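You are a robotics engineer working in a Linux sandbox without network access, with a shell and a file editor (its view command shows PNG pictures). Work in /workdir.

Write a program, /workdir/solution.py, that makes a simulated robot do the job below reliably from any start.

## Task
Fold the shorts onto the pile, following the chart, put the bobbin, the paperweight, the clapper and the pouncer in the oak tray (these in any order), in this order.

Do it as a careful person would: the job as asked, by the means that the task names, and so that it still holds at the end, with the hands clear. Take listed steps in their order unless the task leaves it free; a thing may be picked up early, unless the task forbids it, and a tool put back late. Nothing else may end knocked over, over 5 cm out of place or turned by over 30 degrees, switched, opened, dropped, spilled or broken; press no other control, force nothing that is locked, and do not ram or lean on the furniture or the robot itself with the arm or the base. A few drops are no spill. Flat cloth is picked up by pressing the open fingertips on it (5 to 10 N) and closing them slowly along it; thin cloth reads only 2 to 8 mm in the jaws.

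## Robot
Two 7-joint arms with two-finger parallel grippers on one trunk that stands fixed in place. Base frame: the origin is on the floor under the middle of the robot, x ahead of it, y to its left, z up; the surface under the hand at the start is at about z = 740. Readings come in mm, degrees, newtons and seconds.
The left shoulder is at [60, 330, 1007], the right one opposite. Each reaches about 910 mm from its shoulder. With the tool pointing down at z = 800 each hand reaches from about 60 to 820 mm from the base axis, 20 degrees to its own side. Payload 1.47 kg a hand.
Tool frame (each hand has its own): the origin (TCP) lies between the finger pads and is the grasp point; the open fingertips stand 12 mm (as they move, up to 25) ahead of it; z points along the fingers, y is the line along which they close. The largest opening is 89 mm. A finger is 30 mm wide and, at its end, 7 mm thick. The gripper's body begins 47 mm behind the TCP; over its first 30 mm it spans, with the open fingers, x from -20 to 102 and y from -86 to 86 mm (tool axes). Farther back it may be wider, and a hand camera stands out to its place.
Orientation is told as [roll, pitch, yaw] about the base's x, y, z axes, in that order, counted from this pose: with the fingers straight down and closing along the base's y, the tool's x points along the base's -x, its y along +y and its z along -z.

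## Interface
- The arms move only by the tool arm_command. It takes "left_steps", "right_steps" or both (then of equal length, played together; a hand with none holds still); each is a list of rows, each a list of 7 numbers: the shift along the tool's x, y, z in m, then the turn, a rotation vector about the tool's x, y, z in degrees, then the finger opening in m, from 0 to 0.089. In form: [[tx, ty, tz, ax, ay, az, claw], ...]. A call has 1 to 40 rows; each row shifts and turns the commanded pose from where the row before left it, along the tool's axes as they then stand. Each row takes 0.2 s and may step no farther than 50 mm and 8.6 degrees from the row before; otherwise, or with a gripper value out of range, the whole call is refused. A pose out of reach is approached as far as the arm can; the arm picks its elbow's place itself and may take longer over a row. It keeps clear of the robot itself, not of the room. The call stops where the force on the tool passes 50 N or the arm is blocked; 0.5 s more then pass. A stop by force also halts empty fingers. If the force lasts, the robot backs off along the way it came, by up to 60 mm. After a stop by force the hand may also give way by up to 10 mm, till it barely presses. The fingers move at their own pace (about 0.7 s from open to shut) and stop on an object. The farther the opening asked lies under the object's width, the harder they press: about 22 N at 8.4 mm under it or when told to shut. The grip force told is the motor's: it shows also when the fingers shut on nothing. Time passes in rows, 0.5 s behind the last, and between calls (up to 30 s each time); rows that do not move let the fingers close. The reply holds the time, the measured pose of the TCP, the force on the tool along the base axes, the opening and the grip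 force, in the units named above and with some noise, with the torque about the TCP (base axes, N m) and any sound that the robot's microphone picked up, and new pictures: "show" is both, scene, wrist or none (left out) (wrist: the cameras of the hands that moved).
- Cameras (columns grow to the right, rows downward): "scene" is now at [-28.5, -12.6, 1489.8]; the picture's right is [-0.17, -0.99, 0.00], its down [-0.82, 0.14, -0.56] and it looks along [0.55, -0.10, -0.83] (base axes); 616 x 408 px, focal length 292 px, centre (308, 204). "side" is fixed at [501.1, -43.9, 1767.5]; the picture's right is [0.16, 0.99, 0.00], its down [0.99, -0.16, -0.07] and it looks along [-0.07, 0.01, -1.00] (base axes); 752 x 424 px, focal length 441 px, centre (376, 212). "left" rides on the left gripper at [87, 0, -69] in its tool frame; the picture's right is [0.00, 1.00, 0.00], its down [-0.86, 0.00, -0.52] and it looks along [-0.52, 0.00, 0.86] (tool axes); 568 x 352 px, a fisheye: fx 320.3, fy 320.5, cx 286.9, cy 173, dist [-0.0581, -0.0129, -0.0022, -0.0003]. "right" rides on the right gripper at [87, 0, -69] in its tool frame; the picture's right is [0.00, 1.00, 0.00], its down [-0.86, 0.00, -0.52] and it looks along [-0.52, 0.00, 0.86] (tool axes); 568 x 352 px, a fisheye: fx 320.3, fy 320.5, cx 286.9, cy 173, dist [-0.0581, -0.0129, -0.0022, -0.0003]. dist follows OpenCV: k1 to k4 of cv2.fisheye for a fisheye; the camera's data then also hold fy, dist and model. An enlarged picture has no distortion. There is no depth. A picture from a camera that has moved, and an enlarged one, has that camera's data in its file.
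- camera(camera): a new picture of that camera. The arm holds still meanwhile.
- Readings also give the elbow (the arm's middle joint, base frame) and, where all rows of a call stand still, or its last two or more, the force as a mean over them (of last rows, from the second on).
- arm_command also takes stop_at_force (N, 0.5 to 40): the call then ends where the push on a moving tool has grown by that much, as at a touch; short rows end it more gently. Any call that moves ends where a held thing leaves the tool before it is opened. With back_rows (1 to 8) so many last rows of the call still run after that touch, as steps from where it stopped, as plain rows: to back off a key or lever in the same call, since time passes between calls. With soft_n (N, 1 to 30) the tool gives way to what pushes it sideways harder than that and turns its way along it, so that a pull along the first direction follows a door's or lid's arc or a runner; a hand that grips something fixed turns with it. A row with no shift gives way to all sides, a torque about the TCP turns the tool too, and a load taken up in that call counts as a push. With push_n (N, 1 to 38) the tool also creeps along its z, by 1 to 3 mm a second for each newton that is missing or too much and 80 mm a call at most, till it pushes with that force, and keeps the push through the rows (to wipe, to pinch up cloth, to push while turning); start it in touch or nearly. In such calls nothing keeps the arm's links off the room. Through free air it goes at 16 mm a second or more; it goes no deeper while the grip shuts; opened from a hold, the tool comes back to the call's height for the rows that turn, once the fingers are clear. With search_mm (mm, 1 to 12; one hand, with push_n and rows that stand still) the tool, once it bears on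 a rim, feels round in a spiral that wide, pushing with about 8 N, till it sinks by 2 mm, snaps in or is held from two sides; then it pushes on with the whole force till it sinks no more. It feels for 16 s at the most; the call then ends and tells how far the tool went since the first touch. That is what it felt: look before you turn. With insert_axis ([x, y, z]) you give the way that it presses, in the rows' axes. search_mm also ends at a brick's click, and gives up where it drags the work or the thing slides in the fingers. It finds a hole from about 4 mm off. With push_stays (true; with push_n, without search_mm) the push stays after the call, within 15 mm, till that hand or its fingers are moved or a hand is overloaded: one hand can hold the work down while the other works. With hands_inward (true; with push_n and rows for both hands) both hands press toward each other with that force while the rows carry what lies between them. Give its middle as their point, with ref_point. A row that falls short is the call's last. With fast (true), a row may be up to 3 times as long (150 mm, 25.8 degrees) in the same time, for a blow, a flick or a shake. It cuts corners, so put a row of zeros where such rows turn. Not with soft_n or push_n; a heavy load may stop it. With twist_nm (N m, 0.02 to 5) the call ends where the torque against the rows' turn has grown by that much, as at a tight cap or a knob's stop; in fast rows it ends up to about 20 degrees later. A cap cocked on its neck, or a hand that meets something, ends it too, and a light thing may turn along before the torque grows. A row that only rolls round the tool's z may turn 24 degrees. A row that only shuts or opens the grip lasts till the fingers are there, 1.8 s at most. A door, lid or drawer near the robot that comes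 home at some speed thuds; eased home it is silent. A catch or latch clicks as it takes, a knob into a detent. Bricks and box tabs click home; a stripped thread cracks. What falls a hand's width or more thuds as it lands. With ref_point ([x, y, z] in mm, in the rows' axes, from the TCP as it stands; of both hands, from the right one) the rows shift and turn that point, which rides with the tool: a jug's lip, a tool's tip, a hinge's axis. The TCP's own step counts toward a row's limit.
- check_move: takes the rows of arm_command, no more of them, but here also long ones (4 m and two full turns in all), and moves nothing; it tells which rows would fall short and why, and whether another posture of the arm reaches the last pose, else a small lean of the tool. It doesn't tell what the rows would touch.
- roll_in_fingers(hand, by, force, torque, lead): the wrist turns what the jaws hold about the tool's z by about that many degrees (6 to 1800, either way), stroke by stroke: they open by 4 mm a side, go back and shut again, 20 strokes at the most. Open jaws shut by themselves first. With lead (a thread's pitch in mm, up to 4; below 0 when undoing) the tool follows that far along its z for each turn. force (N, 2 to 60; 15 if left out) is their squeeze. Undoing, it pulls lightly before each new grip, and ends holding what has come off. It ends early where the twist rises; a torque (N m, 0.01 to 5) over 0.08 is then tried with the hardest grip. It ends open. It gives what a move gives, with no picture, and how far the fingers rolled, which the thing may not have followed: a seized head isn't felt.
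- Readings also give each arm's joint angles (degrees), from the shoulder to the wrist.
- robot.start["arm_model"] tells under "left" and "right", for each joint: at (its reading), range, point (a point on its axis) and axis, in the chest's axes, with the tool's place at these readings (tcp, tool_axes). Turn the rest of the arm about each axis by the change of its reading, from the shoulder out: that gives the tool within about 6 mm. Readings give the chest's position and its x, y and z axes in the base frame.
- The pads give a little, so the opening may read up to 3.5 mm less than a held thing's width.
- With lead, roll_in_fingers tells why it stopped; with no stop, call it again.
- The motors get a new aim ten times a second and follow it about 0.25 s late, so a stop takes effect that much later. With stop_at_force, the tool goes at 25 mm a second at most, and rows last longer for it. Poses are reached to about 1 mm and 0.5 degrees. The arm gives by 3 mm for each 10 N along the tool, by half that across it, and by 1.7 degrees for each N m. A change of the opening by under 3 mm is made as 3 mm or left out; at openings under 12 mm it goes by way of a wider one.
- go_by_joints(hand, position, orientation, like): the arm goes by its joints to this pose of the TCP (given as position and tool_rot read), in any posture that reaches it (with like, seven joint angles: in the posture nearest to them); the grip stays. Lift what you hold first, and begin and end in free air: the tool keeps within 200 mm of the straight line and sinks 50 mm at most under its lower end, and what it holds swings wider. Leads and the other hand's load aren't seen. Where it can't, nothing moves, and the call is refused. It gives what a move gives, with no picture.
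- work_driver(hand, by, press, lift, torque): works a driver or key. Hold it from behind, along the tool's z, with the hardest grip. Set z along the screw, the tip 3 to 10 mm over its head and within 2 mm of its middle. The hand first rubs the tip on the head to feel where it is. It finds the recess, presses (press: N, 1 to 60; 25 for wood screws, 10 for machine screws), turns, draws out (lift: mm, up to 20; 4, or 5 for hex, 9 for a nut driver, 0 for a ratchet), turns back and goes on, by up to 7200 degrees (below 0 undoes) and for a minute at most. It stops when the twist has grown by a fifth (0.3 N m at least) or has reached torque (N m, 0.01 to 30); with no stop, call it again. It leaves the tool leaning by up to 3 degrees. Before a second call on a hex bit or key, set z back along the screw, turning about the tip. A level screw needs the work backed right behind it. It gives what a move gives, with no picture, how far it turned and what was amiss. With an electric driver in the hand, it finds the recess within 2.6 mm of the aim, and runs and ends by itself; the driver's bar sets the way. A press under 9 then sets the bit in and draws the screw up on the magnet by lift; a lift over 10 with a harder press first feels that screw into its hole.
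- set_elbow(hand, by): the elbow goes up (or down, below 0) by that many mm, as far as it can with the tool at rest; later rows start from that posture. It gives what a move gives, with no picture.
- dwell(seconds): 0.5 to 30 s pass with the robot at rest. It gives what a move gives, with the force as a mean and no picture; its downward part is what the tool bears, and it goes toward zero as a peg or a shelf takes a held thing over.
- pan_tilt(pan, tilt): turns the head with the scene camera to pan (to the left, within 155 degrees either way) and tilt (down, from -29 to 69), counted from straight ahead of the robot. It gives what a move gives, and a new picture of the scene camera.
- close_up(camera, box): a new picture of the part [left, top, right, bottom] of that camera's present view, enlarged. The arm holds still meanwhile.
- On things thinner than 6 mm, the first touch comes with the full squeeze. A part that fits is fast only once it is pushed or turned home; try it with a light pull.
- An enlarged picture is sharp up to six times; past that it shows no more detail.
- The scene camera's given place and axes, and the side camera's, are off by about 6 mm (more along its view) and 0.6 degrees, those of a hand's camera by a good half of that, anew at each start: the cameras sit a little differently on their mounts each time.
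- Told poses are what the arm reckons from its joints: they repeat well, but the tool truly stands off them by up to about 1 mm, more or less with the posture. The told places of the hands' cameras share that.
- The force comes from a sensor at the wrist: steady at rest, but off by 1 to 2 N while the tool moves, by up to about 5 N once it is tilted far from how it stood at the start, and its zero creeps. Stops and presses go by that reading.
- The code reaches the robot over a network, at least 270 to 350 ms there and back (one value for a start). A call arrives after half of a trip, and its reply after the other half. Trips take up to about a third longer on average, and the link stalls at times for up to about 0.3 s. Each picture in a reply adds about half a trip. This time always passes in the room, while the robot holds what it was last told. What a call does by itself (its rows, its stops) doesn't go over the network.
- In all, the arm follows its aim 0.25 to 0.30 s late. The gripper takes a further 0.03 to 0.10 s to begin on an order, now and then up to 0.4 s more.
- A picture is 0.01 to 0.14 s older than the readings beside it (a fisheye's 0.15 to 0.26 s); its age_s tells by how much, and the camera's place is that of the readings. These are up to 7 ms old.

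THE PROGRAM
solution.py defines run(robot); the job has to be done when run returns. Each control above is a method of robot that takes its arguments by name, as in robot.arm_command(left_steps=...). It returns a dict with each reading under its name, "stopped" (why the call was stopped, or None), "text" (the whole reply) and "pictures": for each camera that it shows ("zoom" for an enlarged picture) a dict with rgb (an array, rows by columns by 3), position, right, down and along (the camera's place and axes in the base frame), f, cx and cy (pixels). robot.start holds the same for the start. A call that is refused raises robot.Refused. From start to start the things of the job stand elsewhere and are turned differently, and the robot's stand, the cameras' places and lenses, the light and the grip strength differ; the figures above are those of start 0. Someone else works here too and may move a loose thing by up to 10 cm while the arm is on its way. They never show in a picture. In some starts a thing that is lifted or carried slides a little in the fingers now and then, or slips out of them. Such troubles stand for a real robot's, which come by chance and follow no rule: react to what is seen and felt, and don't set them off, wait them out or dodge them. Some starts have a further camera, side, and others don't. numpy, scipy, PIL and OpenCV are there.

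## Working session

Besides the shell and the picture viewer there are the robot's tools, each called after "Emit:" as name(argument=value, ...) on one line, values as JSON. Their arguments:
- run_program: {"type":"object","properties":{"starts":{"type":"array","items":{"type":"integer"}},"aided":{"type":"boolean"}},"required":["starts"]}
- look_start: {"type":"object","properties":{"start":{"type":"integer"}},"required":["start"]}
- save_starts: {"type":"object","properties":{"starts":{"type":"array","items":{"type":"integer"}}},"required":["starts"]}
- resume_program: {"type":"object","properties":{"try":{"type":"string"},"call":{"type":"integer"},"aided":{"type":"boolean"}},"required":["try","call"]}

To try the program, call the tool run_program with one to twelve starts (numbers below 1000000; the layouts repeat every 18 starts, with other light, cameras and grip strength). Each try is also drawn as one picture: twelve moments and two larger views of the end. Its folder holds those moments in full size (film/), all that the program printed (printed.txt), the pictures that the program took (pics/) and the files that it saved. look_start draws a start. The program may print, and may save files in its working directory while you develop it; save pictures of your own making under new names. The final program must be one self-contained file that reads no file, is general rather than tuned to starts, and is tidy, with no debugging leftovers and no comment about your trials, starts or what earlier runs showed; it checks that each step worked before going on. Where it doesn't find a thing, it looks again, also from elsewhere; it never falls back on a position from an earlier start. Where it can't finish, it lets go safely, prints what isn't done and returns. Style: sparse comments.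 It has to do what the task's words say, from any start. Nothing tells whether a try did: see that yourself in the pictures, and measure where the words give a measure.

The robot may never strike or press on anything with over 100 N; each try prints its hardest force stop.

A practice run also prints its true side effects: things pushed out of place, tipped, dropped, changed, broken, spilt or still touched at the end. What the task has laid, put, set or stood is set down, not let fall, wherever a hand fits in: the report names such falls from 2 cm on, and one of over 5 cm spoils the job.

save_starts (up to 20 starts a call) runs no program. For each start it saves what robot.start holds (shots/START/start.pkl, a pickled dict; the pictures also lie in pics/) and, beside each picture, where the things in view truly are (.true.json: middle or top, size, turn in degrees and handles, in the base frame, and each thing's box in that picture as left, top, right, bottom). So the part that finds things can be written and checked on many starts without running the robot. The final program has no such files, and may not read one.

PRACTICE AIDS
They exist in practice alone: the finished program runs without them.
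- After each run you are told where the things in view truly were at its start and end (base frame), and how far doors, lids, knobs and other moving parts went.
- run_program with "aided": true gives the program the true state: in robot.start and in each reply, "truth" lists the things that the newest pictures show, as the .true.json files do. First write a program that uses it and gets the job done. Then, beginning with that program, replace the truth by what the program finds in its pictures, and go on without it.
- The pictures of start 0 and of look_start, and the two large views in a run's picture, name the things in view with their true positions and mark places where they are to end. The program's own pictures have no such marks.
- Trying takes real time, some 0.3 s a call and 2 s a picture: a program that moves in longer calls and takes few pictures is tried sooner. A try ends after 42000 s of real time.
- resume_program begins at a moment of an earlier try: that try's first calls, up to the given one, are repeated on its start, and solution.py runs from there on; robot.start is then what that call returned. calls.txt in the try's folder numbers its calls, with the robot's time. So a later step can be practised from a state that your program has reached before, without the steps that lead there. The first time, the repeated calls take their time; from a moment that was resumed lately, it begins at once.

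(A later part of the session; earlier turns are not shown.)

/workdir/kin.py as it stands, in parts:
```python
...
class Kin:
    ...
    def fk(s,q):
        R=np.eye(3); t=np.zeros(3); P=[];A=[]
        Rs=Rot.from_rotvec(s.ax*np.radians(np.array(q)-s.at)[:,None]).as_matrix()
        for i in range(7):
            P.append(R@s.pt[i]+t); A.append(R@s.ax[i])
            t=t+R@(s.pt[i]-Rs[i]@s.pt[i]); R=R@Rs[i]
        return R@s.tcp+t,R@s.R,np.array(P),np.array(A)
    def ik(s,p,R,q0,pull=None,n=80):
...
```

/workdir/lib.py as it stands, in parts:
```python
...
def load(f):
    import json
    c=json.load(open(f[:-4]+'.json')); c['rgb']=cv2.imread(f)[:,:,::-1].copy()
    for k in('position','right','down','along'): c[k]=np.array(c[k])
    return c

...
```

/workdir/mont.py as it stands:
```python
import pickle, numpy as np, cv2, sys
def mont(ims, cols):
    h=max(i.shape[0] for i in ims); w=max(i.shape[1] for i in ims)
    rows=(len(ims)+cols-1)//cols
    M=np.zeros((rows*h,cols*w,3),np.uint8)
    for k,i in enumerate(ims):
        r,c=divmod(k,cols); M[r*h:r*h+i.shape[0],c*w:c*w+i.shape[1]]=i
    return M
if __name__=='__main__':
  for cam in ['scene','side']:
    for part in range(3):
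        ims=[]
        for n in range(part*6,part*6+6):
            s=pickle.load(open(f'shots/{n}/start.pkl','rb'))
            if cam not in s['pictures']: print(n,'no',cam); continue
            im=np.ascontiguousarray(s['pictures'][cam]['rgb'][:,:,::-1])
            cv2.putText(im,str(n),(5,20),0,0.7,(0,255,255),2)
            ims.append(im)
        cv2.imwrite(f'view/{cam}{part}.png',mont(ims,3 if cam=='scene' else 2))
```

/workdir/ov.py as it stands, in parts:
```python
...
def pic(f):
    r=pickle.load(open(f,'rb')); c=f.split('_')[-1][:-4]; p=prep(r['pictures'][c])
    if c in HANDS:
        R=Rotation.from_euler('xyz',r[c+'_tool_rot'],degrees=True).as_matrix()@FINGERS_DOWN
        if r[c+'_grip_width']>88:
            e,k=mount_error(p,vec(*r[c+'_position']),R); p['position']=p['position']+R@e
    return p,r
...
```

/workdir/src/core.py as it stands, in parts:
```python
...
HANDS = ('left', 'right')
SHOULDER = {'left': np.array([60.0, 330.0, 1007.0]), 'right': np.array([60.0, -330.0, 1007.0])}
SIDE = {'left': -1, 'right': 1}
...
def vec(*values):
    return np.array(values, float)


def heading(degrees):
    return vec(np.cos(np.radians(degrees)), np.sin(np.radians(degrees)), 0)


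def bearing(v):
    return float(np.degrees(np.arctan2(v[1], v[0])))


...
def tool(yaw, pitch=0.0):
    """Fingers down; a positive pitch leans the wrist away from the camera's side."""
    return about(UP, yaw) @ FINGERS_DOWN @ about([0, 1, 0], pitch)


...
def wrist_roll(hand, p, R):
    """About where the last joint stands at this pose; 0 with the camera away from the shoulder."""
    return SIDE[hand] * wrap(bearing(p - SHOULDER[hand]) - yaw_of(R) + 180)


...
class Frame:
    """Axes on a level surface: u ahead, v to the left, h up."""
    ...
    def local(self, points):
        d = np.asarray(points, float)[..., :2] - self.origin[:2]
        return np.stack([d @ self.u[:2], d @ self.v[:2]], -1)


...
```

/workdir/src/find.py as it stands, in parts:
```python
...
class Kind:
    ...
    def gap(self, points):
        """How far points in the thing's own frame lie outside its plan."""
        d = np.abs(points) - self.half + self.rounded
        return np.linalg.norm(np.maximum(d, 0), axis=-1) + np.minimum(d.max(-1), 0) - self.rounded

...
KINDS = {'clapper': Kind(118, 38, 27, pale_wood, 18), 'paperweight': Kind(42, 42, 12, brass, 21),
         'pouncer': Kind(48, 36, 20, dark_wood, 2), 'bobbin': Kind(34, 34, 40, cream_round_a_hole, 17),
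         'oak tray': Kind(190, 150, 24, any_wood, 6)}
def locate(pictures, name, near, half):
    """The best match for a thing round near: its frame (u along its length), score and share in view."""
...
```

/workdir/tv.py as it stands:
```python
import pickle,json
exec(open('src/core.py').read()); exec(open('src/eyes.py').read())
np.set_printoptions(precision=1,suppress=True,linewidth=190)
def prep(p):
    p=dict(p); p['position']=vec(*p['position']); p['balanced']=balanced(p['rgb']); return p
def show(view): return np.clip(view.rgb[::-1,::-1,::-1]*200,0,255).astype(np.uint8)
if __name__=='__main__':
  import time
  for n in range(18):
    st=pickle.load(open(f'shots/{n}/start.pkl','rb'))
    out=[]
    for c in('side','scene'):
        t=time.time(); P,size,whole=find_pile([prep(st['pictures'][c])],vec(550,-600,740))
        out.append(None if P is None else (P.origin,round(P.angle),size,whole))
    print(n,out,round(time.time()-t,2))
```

View /workdir/start0/pics/000_scene.png

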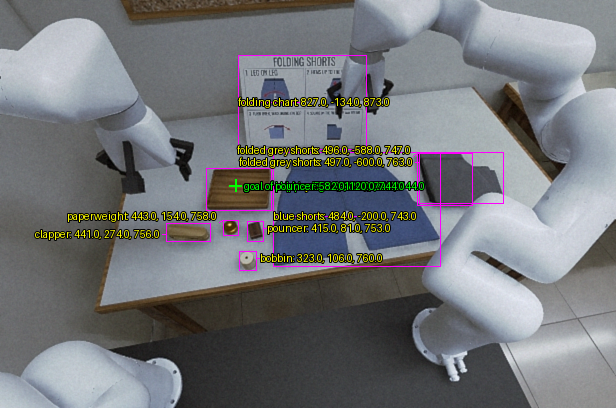

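```bash
cd /workdir; cat ov.py; python3 fin.py 014 4 6 12; cat runs/014_start6/log.txt | cut -c1-210
```

```text
import sys,glob
from tv import *
from mont import mont
def pic(f):
    r=pickle.load(open(f,'rb')); c=f.split('_')[-1][:-4]; p=prep(r['pictures'][c])
    if c in HANDS:
        R=Rotation.from_euler('xyz',r[c+'_tool_rot'],degrees=True).as_matrix()@FINGERS_DOWN
        if r[c+'_grip_width']>88:
            e,k=mount_error(p,vec(*r[c+'_position']),R); p['position']=p['position']+R@e
    return p,r
def panel(fs,half=220,centre=None,h=8,zoom=1.5,ang=0):
    P=[pic(f) for f in fs]; t=[t for t in P[-1][1].get('truth',[]) if t['name']=='blue shorts']
    c=vec(*(centre if centre is not None else t[0]['centre'][:2]),740)
    v=TopView([p for p,_ in P],Frame(c,ang),half,h); im=np.clip(v.rgb[::-1,::-1,::-1]**0.8*235,0,255).astype(np.uint8)
    im=cv2.resize(im,None,fx=zoom,fy=zoom,interpolation=cv2.INTER_CUBIC)
    for q in (t[0]['own_corners']+[t[0]['neck']] if t else []):
        u,w=v.frame.local(q); cv2.circle(im,(int((half-w)*zoom),int((half-u)*zoom)),3,(0,0,255),1)
    return im
if __name__=='__main__':
    ims=[panel([glob.glob(f'runs/{a.split(":")[0]}/v{int(k):03d}_*.pkl')[0] for k in a.split(':')[1].split('+')],zoom=2) for a in sys.argv[1:]]
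    cv2.imwrite('view/s.png',mont(ims,min(len(ims),3)))
4 [-109. -103.] [115. 120.] [224. 223.] mid [-13.  17.] 807.0 [[36, -62], [58, -99], [92, -31], [106, -23], [101, 107]]
6 [-108. -113.] [128. 120.] [236. 233.] mid [-4. 12.] 804.0 [[12, -75], [50, -111], [105, -43], [112, -36], [122, 100]]
12 [-114. -109.] [129. 118.] [243. 227.] mid [-6.  6.] 803.0 [[27, -108], [58, -100], [97, -45], [103, -50], [119, 89]]
#1 scene truth [484,-100,743] [[303,140,748],[303,-340,748],[667,-248,748],[666,45,752]] [667,-100,742] 759
coarse [ 297. -100.  740.] 0
#2 arm_c t=7.3 rt=15 l p=[430,300,1019] r=[0,0,140] F=[0.0,0.1,-0.2] w=88.8 g=0.1 q=[4,-20,0,129,0,71,-35] ey=333  
#3 go_by t=11.0 rt=23 r p=[412,-460,1034] r=[0,22,160] F=[0.1,-0.7,0.5] w=88.8 g=0.0 q=[-19,-37,0,146,0,49,0] ey=-284  
#4 right truth [484,-100,743] [[303,140,748],[303,-340,748],[667,-248,748],[666,45,752]] [667,-100,742] 759
pile [ 491.3 -500.4  771. ] 6.8182148933410645 [217.5 234.2] True {'left': [], 'right': [array([ 0.5,  2.4, -3.6])]}
#5 arm_c t=14.5 rt=32 r p=[466,-149,951] r=[0,35,-156] F=[-0.6,-0.5,0.8] w=88.8 g=0.1 q=[14,-21,11,156,13,9,-9] ey=-335  
#6 right truth [484,-100,743] [[303,140,748],[303,-340,748],[667,-248,748],[666,45,752]] [667,-100,742] 759
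#7 arm_c t=17.1 rt=40 r p=[332,-127,970] r=[0,15,-143] F=[0.1,-0.3,-0.1] w=88.8 g=0.1 q=[22,-39,13,153,12,50,-9] ey=-373  
#8 right truth [484,-100,743] [[303,140,748],[303,-340,748],[667,-248,748],[666,45,752]] [667,-100,742] 759
#9 arm_c t=20.2 rt=48 r p=[359,-283,980] r=[0,6,-171] F=[0.2,-0.2,0.2] w=88.8 g=0.0 q=[4,-40,3,150,3,63,-3] ey=-338  
#10 right truth [484,-100,743] [[303,140,748],[303,-340,748],[667,-248,748],[666,45,752]] [667,-100,742] 759
#11 arm_c t=24.0 rt=59 r p=[532,-44,949] r=[1,42,-148] F=[-0.3,-0.3,0.8] w=88.8 g=0.1 q=[9,0,20,140,-6,-2,5] ey=-303  
#12 right truth [484,-100,743] [[303,140,748],[303,-340,748],[667,-248,748],[666,45,752]] [667,-100,742] 759
shorts [ 302. -100.  740.] 0.14862685084035832 239.0 146.5034129295287 365.0003424655928
#13 arm_c t=30.7 rt=94 r p=[352,-273,764] r=[0,0,90] F=[-0.7,0.4,4.9] w=55.6 g=1.3 q=[-1,-5,13,164,4,20,97] ey=-318  
#14 arm_c t=31.9 rt=121 r p=[352,-273,764] r=[0,-1,90] F=[0.5,0.3,3.3] w=55.2 g=1.1 q=[-1,-5,13,164,5,20,97] ey=-318  
#15 arm_c t=34.1 rt=157 r p=[365,-172,818] r=[0,0,90] F=[0.2,0.0,0.0] w=54.8 g=0.1 q=[6,-8,21,154,6,34,112] ey=-310  
#16 arm_c t=38.0 rt=165 r p=[470,-173,953] r=[0,34,-159] F=[-0.9,-0.6,0.0] w=88.8 g=0.0 q=[28,-22,-9,156,-10,11,7] ey=-367  
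#17 right truth [487,-81,745] [[303,141,746],[301,-243,742],[658,-249,745],[666,45,751]] [667,-100,742] 777
#18 arm_c t=40.5 rt=173 r p=[330,-132,971] r=[0,14,-144] F=[-0.3,0.0,0.2] w=88.8 g=0.0 q=[40,-38,-3,153,-3,50,3] ey=-424  
#19 right truth [487,-81,745] [[303,141,746],[301,-243,742],[658,-249,745],[666,45,751]] [667,-100,742] 777
#20 arm_c t=43.6 rt=182 r p=[312,6,956] r=[0,30,-127] F=[-0.1,0.1,0.5] w=88.8 g=0.1 q=[51,-26,1,156,1,19,0] ey=-393  
#21 right truth [487,-81,745] [[303,141,746],[301,-243,742],[658,-249,745],[666,45,751]] [667,-100,742] 777
slid [ 303.4 -241.   740. ] [ 658.4 -247.1  740. ]
#22 go_by t=48.3 rt=196 r p=[619,-238,865] r=[0,-10,-15] F=[0.1,-0.6,-0.3] w=88.8 g=0.1 q=[-27,24,41,111,-29,43,-134] ey=-372  
#23 go_by t=50.8 rt=202 l p=[337,-52,870] r=[0,0,155] F=[0.1,-0.1,-0.3] w=88.8 g=0.1 q=[52,7,1,124,0,47,29] ey=257  
#24 arm_c t=53.0 rt=208 l p=[329,-170,831] r=[0,0,155] F=[0.2,-0.3,-0.3] w=88.8 g=0.2 q=[57,27,4,103,-2,49,38] ey=174  
#25 arm_c t=54.8 rt=223 l p=[319,-240,766] r=[0,0,155] F=[-0.1,-0.6,2.0] w=45.6 g=0.0 q=[61,44,4,87,-4,48,43] ey=115  
#25 arm_c t=54.8 rt=223 r p=[641,-248,768] r=[0,-10,-15] F=[0.2,-0.6,0.8] w=46.0 g=0.9 q=[-20,38,31,107,-40,36,-128] ey=-380  
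#26 arm_c t=57.4 rt=274 l p=[329,-222,768] r=[1,0,155] F=[-0.7,-2.4,6.3] w=4.0 g=4.8 q=[60,41,4,92,-4,45,41] ey=126  
#26 arm_c t=57.4 rt=274 r p=[644,-227,769] r=[0,-10,-15] F=[0.7,-3.0,8.0] w=3.1 g=27.4 q=[-17,39,31,105,-41,36,-126] ey=-371  
#27 arm_c t=62.0 rt=368 l p=[317,131,778] r=[0,10,-160] F=[2.1,-1.9,1.7] w=2.9 g=27.5 q=[15,-5,24,161,-19,19,78] ey=304  
#27 arm_c t=62.0 rt=368 r p=[650,32,776] r=[0,-10,-14] F=[-1.6,-0.4,0.5] w=2.9 g=28.1 q=[13,57,31,70,-40,55,-111] ey=-239  
#28 arm_c t=64.7 rt=399 l p=[316,139,822] r=[-1,10,-160] F=[0.1,-0.1,-0.5] w=39.6 g=0.1 q=[21,-16,21,162,-6,29,67] ey=326  
#28 arm_c t=64.7 rt=399 r p=[650,40,820] r=[0,-10,-15] F=[0.3,-0.5,0.3] w=39.6 g=0.1 q=[14,54,32,68,-38,60,-113] ey=-236  
#29 arm_c t=66.2 rt=403 l p=[332,149,880] r=[-1,10,-160] F=[-0.2,-0.1,-0.6] w=39.6 g=0.1 q=[22,-25,16,157,-2,42,59] ey=347  
#29 arm_c t=66.2 rt=403 r p=[556,-3,891] r=[0,-10,-15] F=[0.7,-0.3,-0.4] w=39.6 g=0.1 q=[2,29,39,99,-31,55,-110] ey=-289  
#30 go_by t=67.9 rt=406 l p=[431,300,910] r=[0,0,-90] F=[0.1,0.0,-0.7] w=39.6 g=0.1 q=[-4,-14,9,141,2,53,92] ey=320  
#31 go_by t=70.7 rt=411 r p=[449,-71,950] r=[0,41,-147] F=[-0.1,0.0,0.1] w=39.6 g=0.0 q=[2,-17,40,151,58,4,-45] ey=-298  
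#32 arm_c t=72.1 rt=414 r p=[449,-70,951] r=[0,41,-146] F=[0.0,-0.1,0.0] w=88.8 g=0.0 q=[2,-17,40,150,57,4,-44] ey=-298  
#33 right truth [485,12,746] [[304,143,742],[311,141,752],[662,39,764],[667,44,748]] [665,-93,756] 767
#34 arm_c t=74.2 rt=420 r p=[325,-42,960] r=[0,25,-132] F=[0.1,-0.2,0.4] w=88.8 g=0.2 q=[3,-40,43,153,44,40,-32] ey=-305  
#35 right truth [485,12,746] [[304,143,742],[311,141,752],[662,39,764],[667,44,748]] [665,-93,756] 767
fold1 [1. 6.] [375. 250.] 69356 [array([  4., 250.]), array([ 1., 31.]), array([370., 152.]), array([375.,   6.])]
#36 arm_c t=79.7 rt=436 r p=[322,-70,870] r=[0,0,90] F=[0.2,-0.3,0.0] w=61.9 g=0.1 q=[-37,-52,75,141,55,69,92] ey=-154  
#37 arm_c t=82.3 rt=461 l p=[313,98,765] r=[4,0,-90] F=[0.2,-0.4,0.1] w=61.9 g=0.1 q=[4,1,37,157,-11,19,142] ey=294  
#37 arm_c t=82.3 rt=461 r p=[314,-49,765] r=[-4,0,90] F=[0.2,0.3,-0.3] w=61.9 g=0.1 q=[-43,-54,98,143,73,53,89] ey=-124  
#38 arm_c t=85.9 rt=594 l p=[344,98,771] r=[4,0,-90] F=[-1.4,-1.1,5.0] w=9.6 g=25.1 q=[2,4,35,152,-14,21,141] ey=296  
#38 arm_c t=85.9 rt=594 r p=[345,-47,771] r=[-4,0,90] F=[-2.9,0.7,9.5] w=7.6 g=23.8 q=[-50,-54,99,139,71,54,87] ey=-109  
#39 arm_c t=89.5 rt=729 l p=[584,99,793] r=[0,0,-90] F=[0.2,-2.5,0.0] w=8.8 g=23.9 q=[1,35,25,102,-19,47,126] ey=303  
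#39 arm_c t=89.5 rt=729 r p=[584,-48,793] r=[0,0,90] F=[-0.3,1.4,0.1] w=7.2 g=23.0 q=[-103,-62,112,92,61,69,85] ey=-80  
#40 arm_c t=92.1 rt=769 l p=[593,99,913] r=[0,0,-90] F=[0.2,-0.2,-0.2] w=43.9 g=0.1 q=[1,26,27,94,-13,62,122] ey=303  
#40 arm_c t=92.1 rt=769 r p=[593,-46,912] r=[0,0,90] F=[0.3,-0.1,-0.1] w=43.9 g=0.0 q=[-104,-55,104,84,53,81,89] ey=-101  
#41 go_by t=95.4 rt=776 l p=[450,299,980] r=[0,0,180] F=[0.0,0.2,-0.3] w=43.9 g=0.1 q=[4,-15,0,130,0,64,4] ey=332  
#42 arm_c t=99.8 rt=786 r p=[430,-63,951] r=[0,38,-144] F=[-0.3,0.2,0.2] w=88.3 g=0.0 q=[-3,-23,46,151,57,11,-43] ey=-288  
#43 right truth [562,12,751] [[619,131,765],[628,143,750],[661,41,763],[666,44,748]] [665,-95,753] 775
#44 arm_c t=102.6 rt=794 r p=[502,32,950] r=[0,42,-141] F=[-0.2,-0.4,-0.4] w=88.3 g=0.1 q=[-90,-5,134,134,36,0,-29] ey=-263  
#45 right truth [562,12,751] [[619,131,765],[628,143,750],[661,41,763],[666,44,748]] [665,-95,753] 775
fold2 [169.   5.] [367. 244.] [262.4 114.4] 40989
#46 go_by t=107.2 rt=807 r p=[481,12,870] r=[0,0,-90] F=[0.5,0.1,-0.3] w=88.3 g=0.0 q=[29,19,10,108,-4,52,-48] ey=-249  
#47 arm_c t=109.0 rt=827 r p=[483,12,767] r=[1,0,-90] F=[1.3,-1.9,6.7] w=61.2 g=1.7 q=[30,30,8,111,-8,38,-45] ey=-224  
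#48 arm_c t=112.0 rt=919 r p=[510,15,775] r=[0,0,-90] F=[-3.2,0.4,8.5] w=8.4 g=26.3 q=[29,33,9,104,-7,42,-47] ey=-222  
#49 arm_c t=114.9 rt=991 r p=[495,13,1016] r=[0,0,-90] F=[0.6,0.3,-1.5] w=7.2 g=23.6 q=[27,15,12,89,-3,75,-49] ey=-261  
#50 scene truth [490,15,915] [[533,122,878],[484,124,848],[514,59,808],[483,60,801]] [456,-64,795] 1014
#51 arm_c t=121.5 rt=1158 r p=[670,-464,1026] r=[0,0,98] F=[0.5,-0.3,-1.4] w=6.8 g=22.1 q=[-1,33,-17,61,10,86,64] ey=-352  
#52 scene truth [670,-467,923] [[641,-577,890],[691,-578,859],[654,-516,817],[684,-514,810]] [665,-382,801] 1025
#53 arm_c t=124.4 rt=1236 r p=[527,-484,885] r=[-30,0,98] F=[0.1,-0.3,-0.9] w=6.8 g=21.3 q=[-1,0,-16,140,45,17,22] ey=-347  
#54 scene truth [580,-478,804] [[554,-579,774],[592,-581,741],[650,-518,741],[683,-503,749]] [656,-376,742] 885
#55 arm_c t=127.1 rt=1322 r p=[391,-503,808] r=[-42,0,98] F=[1.3,-0.8,-0.3] w=6.8 g=21.2 q=[-8,-5,-26,158,102,26,-50] ey=-356  
#56 scene truth [484,-495,783] [[514,-578,771],[557,-607,775],[599,-532,771],[605,-524,787]] [595,-388,784] 823
#57 arm_c t=130.0 rt=1390 r p=[336,-512,926] r=[-42,0,98] F=[0.3,-0.5,0.3] w=33.6 g=0.0 q=[-33,-42,-15,169,44,34,0] ey=-253  
#58 go_by t=132.1 rt=1396 r p=[419,-474,992] r=[0,24,158] F=[0.0,-0.3,0.0] w=33.6 g=0.1 q=[-21,-34,0,152,0,38,0] ey=-285  
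#59 arm_c t=133.9 rt=1400 r p=[418,-474,992] r=[0,24,158] F=[0.2,-0.7,-0.1] w=88.8 g=0.0 q=[-21,-34,0,152,0,38,0] ey=-285  
#60 right truth [484,-495,781] [[514,-578,771],[557,-608,775],[600,-532,771],[606,-524,787]] [595,-388,784] 804
#61 arm_c t=136.2 rt=1407 r p=[484,-476,983] r=[0,36,161] F=[0.1,-0.6,-0.1] w=88.8 g=0.0 q=[-19,-24,0,153,0,13,0] ey=-306  
#62 right truth [484,-495,781] [[514,-578,771],[557,-608,775],[600,-532,771],[606,-524,787]] [595,-388,784] 804
laid [-107. -115.] [125. 116.] (array([ 5.2, -0.6]), -4.573921203613281, array([226.6, 223.2]))
#63 arm_c t=139.4 rt=1416 r p=[357,-624,1071] r=[0,0,-170] F=[0.3,0.1,-0.1] w=88.8 g=0.1 q=[-16,-13,-24,112,-5,79,-50] ey=-345  
#64 scene truth [484,-495,781] [[514,-578,771],[557,-608,775],[600,-532,771],[606,-524,787]] [595,-388,784] 804
#65 go_by t=141.9 rt=1422 r p=[430,-420,1019] r=[0,0,170] F=[0.2,-0.5,-0.3] w=88.8 g=0.1 q=[-12,-18,-1,127,0,71,-3] ey=-322  
#66 go_by t=143.7 rt=1425 l p=[474,291,976] r=[0,30,174] F=[0.2,0.0,-0.1] w=43.9 g=0.1 q=[17,-29,-12,155,-15,24,11] ey=371  
#67 arm_c t=145.2 rt=1428 l p=[473,290,975] r=[0,30,175] F=[-0.2,-0.2,-0.2] w=88.8 g=0.1 q=[17,-29,-13,154,-14,24,10] ey=372  
#68 left truth [484,-495,781] [[514,-578,771],[557,-608,775],[600,-532,771],[606,-524,787]] [595,-388,784] 804
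#69 arm_c t=147.2 rt=1434 l p=[370,302,999] r=[0,8,174] F=[0.3,0.2,-0.4] w=88.8 g=0.0 q=[19,-41,-11,148,-8,64,7] ey=390  
#70 left truth [484,-495,781] [[514,-578,771],[557,-608,775],[600,-532,771],[606,-524,787]] [595,-388,784] 804
#71 scene truth [484,-495,781] [[514,-578,771],[557,-608,775],[600,-532,771],[606,-524,787]] [595,-388,784] 804
#72 arm_c t=150.5 rt=1443 l p=[516,248,921] r=[0,37,170] F=[0.1,0.2,-0.2] w=88.8 g=0.0 q=[15,-11,-8,155,-15,0,12] ey=340  
#73 left truth [484,-495,781] [[514,-578,771],[557,-608,775],[600,-532,771],[606,-524,787]] [595,-388,784] 804
clapper room 18.722819676701537 pitch 0
#74 arm_c t=154.3 rt=1450 l p=[314,399,897] r=[0,0,-101] F=[0.3,0.0,-0.2] w=88.8 g=0.0 q=[-13,-38,-2,162,-1,56,65] ey=301  
#75 left truth [484,-495,781] [[514,-578,771],[557,-608,775],[600,-532,771],[606,-524,787]] [595,-388,784] 804
#76 arm_c t=156.1 rt=1455 l p=[315,399,819] r=[0,0,-101] F=[-0.1,-0.1,-0.3] w=61.9 g=0.1 q=[-13,-25,-2,168,-2,36,65] ey=314  
#77 arm_c t=158.7 rt=1460 l p=[316,399,773] r=[0,0,-101] F=[0.3,0.3,-0.7] w=61.9 g=0.0 q=[-13,-13,-2,170,-2,23,65] ey=328  
#78 arm_c t=160.9 rt=1464 l p=[315,399,773] r=[0,0,-101] F=[0.2,0.0,-0.7] w=35.5 g=27.4 q=[-13,-13,-2,170,-2,23,65] ey=328  
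#79 arm_c t=162.4 rt=1467 l p=[315,399,832] r=[0,0,-101] F=[0.4,-0.1,-1.5] w=35.5 g=27.4 q=[-13,-28,-1,168,-1,40,65] ey=310  
#80 arm_c t=165.8 rt=1476 l p=[644,193,832] r=[0,0,-167] F=[0.3,-0.3,-1.4] w=35.5 g=28.0 q=[4,33,10,93,-7,53,31] ey=304  
#81 left truth [484,-495,781] [[514,-578,771],[557,-608,775],[600,-532,771],[606,-524,787]] [595,-388,784] 804
#82 arm_c t=167.4 rt=1481 l p=[643,191,802] r=[0,0,-167] F=[0.4,-0.1,-1.5] w=35.5 g=27.8 q=[4,36,10,94,-7,49,31] ey=302  
#83 arm_c t=170.1 rt=1488 l p=[644,192,777] r=[0,0,-167] F=[1.0,-0.1,-0.6] w=35.5 g=27.2 q=[5,38,9,95,-8,46,31] ey=301 stopped in row 8 (left hand): the force on the tool changed by as much as was asked; the co
#84 arm_c t=171.9 rt=1491 l p=[642,192,839] r=[0,0,-167] F=[0.4,-0.2,-0.9] w=46.4 g=0.0 q=[4,32,10,94,-7,53,30] ey=304  
#85 arm_c t=174.2 rt=1495 l p=[515,246,922] r=[0,37,170] F=[0.0,0.1,-0.2] w=88.8 g=0.1 q=[9,-12,1,156,0,-1,0] ey=331  
#86 left truth [484,-495,781] [[514,-578,771],[557,-608,775],[600,-532,771],[606,-524,787]] [595,-388,784] 804
paperweight room 20.0 pitch 0
#87 arm_c t=177.4 rt=1501 l p=[487,401,894] r=[0,0,-171] F=[0.3,0.0,-0.5] w=88.8 g=0.0 q=[-1,-1,-8,131,0,50,0] ey=338  
#88 left truth [484,-495,781] [[514,-578,771],[557,-608,775],[600,-532,771],[606,-524,787]] [595,-388,784] 804
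#89 arm_c t=179.1 rt=1506 l p=[486,402,814] r=[0,0,-170] F=[0.0,-0.4,-0.4] w=66.0 g=0.1 q=[-1,7,-8,135,1,36,-1] ey=340  
#90 arm_c t=181.7 rt=1510 l p=[486,402,769] r=[0,0,-170] F=[0.1,0.0,-0.6] w=66.0 g=0.0 q=[-1,14,-7,136,3,29,-2] ey=341  
#91 arm_c t=184.0 rt=1514 l p=[486,402,769] r=[0,0,-170] F=[0.1,-0.4,-0.7] w=40.4 g=27.3 q=[-1,14,-7,136,3,29,-2] ey=341  
#92 arm_c t=185.4 rt=1518 l p=[486,402,827] r=[0,0,-170] F=[0.6,-0.2,-3.0] w=40.4 g=28.1 q=[-1,5,-8,135,1,38,0] ey=339  
#93 arm_c t=187.4 rt=1523 l p=[629,254,827] r=[0,0,-167] F=[0.3,0.0,-2.9] w=40.4 g=27.8 q=[9,28,-2,102,1,49,19] ey=301  
#94 left truth [484,-495,781] [[514,-578,771],[557,-608,775],[600,-532,771],[606,-524,787]] [595,-388,784] 804
#95 arm_c t=189.1 rt=1528 l p=[630,255,798] r=[0,0,-167] F=[0.4,-0.1,-3.1] w=40.4 g=27.6 q=[9,31,-2,102,1,45,19] ey=299  
#96 arm_c t=191.8 rt=1534 l p=[629,254,773] r=[0,0,-167] F=[0.3,0.0,-2.4] w=40.4 g=27.9 q=[9,34,-2,103,1,42,19] ey=298 stopped in row 8 (left hand): the force on the tool changed by as much as was asked; the co
#97 arm_c t=193.8 rt=1538 l p=[629,254,835] r=[0,0,-167] F=[0.5,0.0,-0.4] w=51.6 g=0.1 q=[9,28,-2,101,1,50,19] ey=301  
#98 arm_c t=195.8 rt=1542 l p=[514,247,922] r=[0,37,170] F=[0.3,0.3,-0.3] w=88.8 g=0.1 q=[13,-12,-5,156,-10,-1,8] ey=337  
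#99 left truth [484,-495,781] [[514,-578,771],[557,-608,775],[600,-532,771],[606,-524,787]] [595,-388,784] 804
pouncer room 18.241930495099787 pitch 0
#100 arm_c t=199.5 rt=1549 l p=[444,270,895] r=[0,0,-101] F=[0.4,0.5,-1.1] w=88.8 g=0.0 q=[-13,-10,21,140,5,50,83] ey=310  
#101 left truth [484,-495,781] [[514,-578,771],[557,-608,775],[600,-532,771],[606,-524,787]] [595,-388,784] 804
#102 arm_c t=201.2 rt=1554 l p=[442,269,815] r=[0,0,-101] F=[0.5,0.2,-0.8] w=60.0 g=0.1 q=[-13,0,22,145,0,35,87] ey=322  
#103 arm_c t=203.8 rt=1558 l p=[444,270,770] r=[0,0,-101] F=[0.3,0.0,-0.4] w=60.0 g=0.0 q=[-13,8,21,145,-6,26,92] ey=332  
#104 arm_c t=205.8 rt=1562 l p=[444,270,770] r=[0,0,-101] F=[0.4,0.1,-0.1] w=36.0 g=27.6 q=[-13,8,21,145,-6,26,92] ey=332  
#105 arm_c t=207.3 rt=1566 l p=[442,270,828] r=[0,0,-101] F=[0.2,0.3,-0.8] w=36.0 g=28.1 q=[-13,-1,22,144,1,37,86] ey=320  
#106 arm_c t=210.1 rt=1574 l p=[682,267,829] r=[0,0,-167] F=[0.1,0.0,-0.9] w=36.0 g=28.1 q=[-12,40,24,85,-19,57,30] ey=359  
#107 left truth [484,-495,781] [[514,-578,771],[557,-608,775],[600,-532,771],[606,-524,787]] [595,-388,784] 804
#108 arm_c t=212.4 rt=1581 l p=[682,267,800] r=[0,0,-167] F=[0.2,0.0,-1.0] w=36.0 g=28.0 q=[-12,42,23,87,-19,53,30] ey=359  
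#109 arm_c t=215.0 rt=1589 l p=[682,266,775] r=[0,0,-167] F=[0.1,-0.1,-0.2] w=36.0 g=27.7 q=[-11,45,22,87,-20,51,31] ey=359 stopped in row 8 (left hand): the force on the tool changed by as much as was asked; t
#110 arm_c t=217.7 rt=1594 l p=[682,266,836] r=[0,0,-167] F=[0.3,-0.1,-0.5] w=46.8 g=0.2 q=[-12,40,23,85,-17,58,29] ey=356  
#111 arm_c t=219.8 rt=1598 l p=[515,246,921] r=[0,37,170] F=[0.1,-0.6,-0.6] w=88.8 g=0.1 q=[-1,-12,17,155,29,0,-22] ey=314  
#112 left truth [484,-495,781] [[514,-578,771],[557,-608,775],[600,-532,771],[606,-524,787]] [595,-388,784] 804
bobbin room 20.0 pitch 0
#113 arm_c t=222.5 rt=1604 l p=[385,346,900] r=[0,0,-178] F=[0.0,-0.1,-0.4] w=88.8 g=0.1 q=[-22,-24,19,151,9,52,-8] ey=285  
#114 left truth [484,-495,781] [[514,-578,771],[557,-608,775],[600,-532,771],[606,-524,787]] [595,-388,784] 804
#115 arm_c t=224.2 rt=1610 l p=[385,345,820] r=[0,0,-177] F=[0.0,-0.1,-0.1] w=61.9 g=0.2 q=[-23,-12,21,157,8,35,-5] ey=305  
#116 arm_c t=226.8 rt=1615 l p=[386,347,775] r=[0,0,-177] F=[0.1,0.1,-0.6] w=61.9 g=0.0 q=[-24,-3,22,158,2,24,-1] ey=326  
#117 arm_c t=229.0 rt=1621 l p=[386,347,775] r=[0,0,-177] F=[0.1,0.2,0.0] w=37.6 g=28.1 q=[-24,-3,22,158,2,24,-1] ey=326  
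#118 arm_c t=230.4 rt=1625 l p=[385,346,833] r=[0,0,-177] F=[0.0,0.0,-1.0] w=37.6 g=28.1 q=[-25,-15,23,156,9,38,-7] ey=298  
#119 arm_c t=232.4 rt=1632 l p=[574,242,833] r=[0,0,-167] F=[-0.1,-0.2,-0.4] w=37.6 g=27.7 q=[-15,21,27,114,-13,46,32] ey=348  
#120 left truth [484,-495,781] [[514,-578,771],[557,-608,775],[600,-532,771],[606,-524,787]] [595,-388,784] 804
#121 arm_c t=233.9 rt=1638 l p=[575,242,805] r=[0,0,-167] F=[0.5,-0.3,-0.5] w=37.6 g=28.0 q=[-14,24,25,115,-15,42,33] ey=350  
#122 arm_c t=236.5 rt=1648 l p=[574,242,779] r=[0,0,-167] F=[0.1,0.1,-0.3] w=37.6 g=27.9 q=[-13,27,24,116,-17,39,35] ey=351 stopped in row 8 (left hand): the force on the tool changed by as much as was asked; t
#123 arm_c t=238.3 rt=1654 l p=[573,242,841] r=[0,0,-167] F=[0.2,0.2,-0.7] w=48.4 g=0.0 q=[-15,20,26,114,-12,47,31] ey=346  
#124 arm_c t=240.4 rt=1659 l p=[516,246,922] r=[0,38,170] F=[-0.1,0.0,-0.5] w=88.8 g=0.0 q=[2,-11,12,155,20,-1,-16] ey=319  
#125 left truth [484,-495,781] [[514,-578,771],[557,-608,775],[600,-532,771],[606,-524,787]] [595,-388,784] 804
#126 arm_c t=243.0 rt=1666 l p=[420,330,1020] r=[0,0,180] F=[0.3,-0.1,-0.5] w=88.8 g=0.1 q=[-14,-23,12,130,5,72,-4] ey=302  
#127 scene truth [484,-495,781] [[514,-578,771],[557,-608,775],[600,-532,771],[606,-524,787]] [595,-388,784] 804
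```

View /workdir/view/s.png

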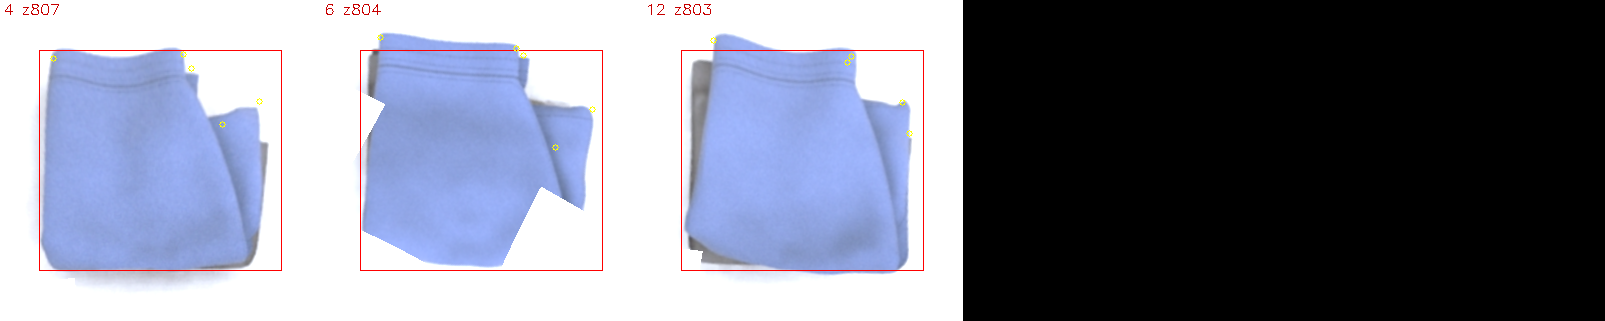

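```bash
cd /workdir; grep -B3 -h "blocked" runs/01[234]_start1[57]/log.txt | grep -v truth | cut -c1-200 | head -24
cat > /tmp/r.py <<'E'
import sys,pickle; sys.path.insert(0,'/workdir')
exec(open('/workdir/src/core.py').read())
from kin import Kin
st=pickle.load(open('/workdir/shots/0/start.pkl','rb'))
UP_,FO=298.,351.
def wrist(hand,p,R):
    out=p-240*R[:,2]-SHOULDER[hand]; a=out-(out@R[:,2])*R[:,2]; return out-80*a/np.linalg.norm(a)
def posture(hand,p,R):
    w=wrist(hand,p,R); far=min(np.linalg.norm(w),645)
    ang=lambda a,b,c:np.degrees(np.arccos((a*a+b*b-c*c)/(2*a*b)))
    j2=80-np.degrees(np.arcsin(w[2]/np.linalg.norm(w)))-ang(far,UP_,FO); j4=202-ang(UP_,FO,far)
    return [SIDE[hand]*bearing(w),j2,0,j4,0,180-j2-j4-np.degrees(np.arcsin(R[:,2]@heading(bearing(w)))),wrist_roll(hand,p,R)]
np.set_printoptions(precision=0,suppress=True,linewidth=150)
for hand in HANDS:
    K=Kin(st,hand)
    for r,z,lean,az in((250,780,0,10),(300,1000,15,-30),(450,950,20,35),(600,780,0,-20),(705,780,0,0),(720,780,0,0),(820,800,25,-20),(880,950,45,-20),(900,950,45,-20),(920,950,45,-20)):
        p=SHOULDER[hand]+r*heading(az); p[2]=z; R=tool(az+180,lean); l=posture(hand,p,R)
        q,e=K.ik(p,R,l,pull=np.array(l)); P=K.fk(q)[2]
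        print(hand,r,z,lean,'w',round(np.linalg.norm(wrist(hand,p,R))),np.array(l),q,round(e))
print(K.range.T)
E
python3 /tmp/r.py
```

```text
#60 go_by t=134.8 rt=1440 l p=[532,178,969] r=[0,42,162] F=[1.6,-0.8,2.2] w=43.9 g=0.0 q=[59,-16,-48,145,-56,6,43] ey=391  
#61 arm_c t=136.3 rt=1444 l p=[532,177,970] r=[0,42,162] F=[1.2,-1.0,2.8] w=88.8 g=0.1 q=[58,-16,-47,145,-56,6,44] ey=390  
#63 arm_c t=139.8 rt=1453 l p=[429,181,980] r=[0,26,157] F=[0.8,0.1,1.4] w=88.8 g=0.1 q=[61,-39,-37,151,-39,39,28] ey=481 stopped in row 3 (left hand): the arm was blocked (forearm on something outsid
left 250 780 0 w 170 [-10. -17.   0. 173.   0.  24.  -0.] [-10. -19.   0. 173.   0.  26.   0.] 0
left 300 1000 15 w 260 [ 30. -49.   0. 156.   0.  59.  -0.] [ 30. -49.  -0. 155.   0.  59.  -0.] 0
left 450 950 20 w 325 [-35. -14.   0. 143.   0.  32.  -0.] [-35. -15.   0. 142.   0.  32.   0.] 0
left 600 780 0 w 520 [20. 38.  0. 96.  0. 46. -0.] [20. 38.  0. 95. -0. 47.  0.] 0
left 705 780 0 w 625 [-0. 62.  0. 53.  0. 65. -0.] [ 0. 63.  0. 51. -0. 66.  0.] 0
left 720 780 0 w 640 [-0. 69.  0. 41.  0. 70. -0.] [ 0. 71.  0. 36. -0. 73.  0.] 0
left 820 800 25 w 646 [20. 75.  0. 35.  0. 45. -0.] [20. 77. -0. 32. -0. 47.  0.] 0
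left 880 950 45 w 656 [20. 68.  0. 35.  0. 32. -0.] [20. 71.  0. 30. -0. 34.  0.] 7
left 900 950 45 w 676 [20. 68.  0. 35.  0. 32. -0.] [20. 68.  0. 35. -0. 31.  0.] 27
left 920 950 45 w 696 [20. 68.  0. 35.  0. 32. -0.] [20. 69.  0. 35. -0. 29.  0.] 45
right 250 780 0 w 170 [ 10. -17.   0. 173.   0.  24.   0.] [ 10. -19.   0. 173.  -0.  26.   0.] 0
right 300 1000 15 w 260 [-30. -49.   0. 156.   0.  59.   0.] [-30. -49.  -0. 155.  -0.  59.   0.] 0
right 450 950 20 w 325 [ 35. -14.   0. 143.   0.  32.   0.] [ 35. -15.   0. 143.  -0.  32.   0.] 0
right 600 780 0 w 520 [-20.  38.   0.  96.   0.  46.   0.] [-20.  38.  -0.  95.   0.  47.  -0.] 0
right 705 780 0 w 625 [ 0. 62.  0. 53.  0. 65.  0.] [-0. 63. -0. 51.  0. 66.  0.] 0
right 720 780 0 w 640 [ 0. 69.  0. 41.  0. 70.  0.] [-0. 71. -0. 37.  0. 73.  0.] 0
right 820 800 25 w 646 [-20.  75.   0.  35.   0.  45.   0.] [-20.  76.  -0.  32.   0.  47.   0.] 0
right 880 950 45 w 656 [-20.  68.   0.  35.   0.  32.   0.] [-20.  71.   0.  30.  -0.  34.   0.] 6
right 900 950 45 w 676 [-20.  68.   0.  35.   0.  32.   0.] [-20.  68.   0.  35.  -0.  31.   0.] 27
right 920 950 45 w 696 [-20.  68.   0.  35.   0.  32.   0.] [-20.  69.   0.  35.  -0.  29.   0.] 45
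[[-175. -116. -175.   -3. -175.  -95. -175.]
 [ 175.  118.  175.  181.  175.  178.  175.]]
```

```bash
cd /workdir; cat > tn.py <<'E'
import glob,time
from ov import *
exec(open('src/find.py').read())
R={}
fs=[f for d in sorted(glob.glob('runs/014_start*')) for f in sorted(glob.glob(d+'/v*_left.pkl'))]
for f in fs[::2]:
    p,r=pic(f)
    if r['left_grip_width']<88: continue
    T={t['name']:t for t in r['truth']}
    for k,kind in KINDS.items():
        col=kind.colour
        def masked(view):
            c=col(view)
            if k in T:
                g=np.stack(np.meshgrid(*[np.arange(-view.half,view.half+1.)]*2,indexing='ij'),-1)
                fr=Frame(vec(*T[k]['centre']),T[k]['yaw']+(90 if k=='pouncer' else 0))
                c=c*(kind.gap(fr.local(g+view.frame.origin[:2]))>30)
            return c
        kind.colour=masked
        F,s,seen=locate([p],k,p['position']-(60,0,0),300); kind.colour=col
        R.setdefault(k,[]).append((round(s,2),round(seen,2),F.origin[:2].astype(int).tolist(),f[9:-9],k in T))
for k,v in R.items():
    v.sort(reverse=True); print(k,len(v),[x[0] for x in v[:12]]); print('   ',v[:4])
E
time python3 tn.py
```

```text
clapper 55 [0.47, 0.46, 0.4, 0.39, 0.38, 0.37, 0.35, 0.35, 0.35, 0.33, 0.32, 0.31]
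    [(0.47, np.float64(1.0), [351, 232], 'start17/v065', True), (0.46, np.float64(1.0), [262, 121], 'start0/v114', True), (0.4, np.float64(1.0), [371, 122], 'start3/v086', True), (0.39, np.float64(0.61), [436, 123], 'start0/v068', True)]
paperweight 55 [0.44, 0.44, 0.33, 0.31, 0.26, 0.26, 0.26, 0.26, 0.26, 0.26, 0.26, 0.26]
    [(0.44, np.float64(1.0), [256, 290], 'start12/v110', True), (0.44, np.float64(0.71), [256, 138], 'start9/v093', True), (0.33, np.float64(1.0), [350, 235], 'start7/v080', True), (0.31, np.float64(1.0), [268, 310], 'start7/v106', True)]
pouncer 55 [0.59, 0.52, 0.5, 0.48, 0.48, 0.47, 0.45, 0.45, 0.44, 0.43, 0.4, 0.4]
    [(0.59, np.float64(1.0), [204, 130], 'start17/v070', True), (0.52, np.float64(1.0), [186, -129], 'start1/v068', True), (0.5, np.float64(1.0), [211, -156], 'start5/v114', True), (0.48, np.float64(1.0), [224, 108], 'start9/v093', True)]
bobbin 55 [0.66, 0.59, 0.51, 0.49, 0.46, 0.45, 0.45, 0.43, 0.43, 0.42, 0.41, 0.4]
    [(0.66, np.float64(1.0), [123, 361], 'start1/v073', True), (0.59, np.float64(1.0), [436, 81], 'start0/v088', True), (0.51, np.float64(0.85), [112, 353], 'start1/v068', True), (0.49, np.float64(0.67), [279, -1], 'start12/v110', True)]
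oak tray 55 [0.4, 0.38, 0.37, 0.36, 0.36, 0.34, 0.33, 0.32, 0.32, 0.31, 0.3, 0.3]
    [(0.4, np.float64(0.83), [259, 367], 'start6/v070', True), (0.38, np.float64(0.85), [286, 301], 'start5/v088', True), (0.37, np.float64(0.86), [254, 374], 'start6/v075', True), (0.36, np.float64(0.95), [258, 246], 'start1/v073', True)]
real	2m18.267s
user	2m13.273s
sys	0m6.077s
```

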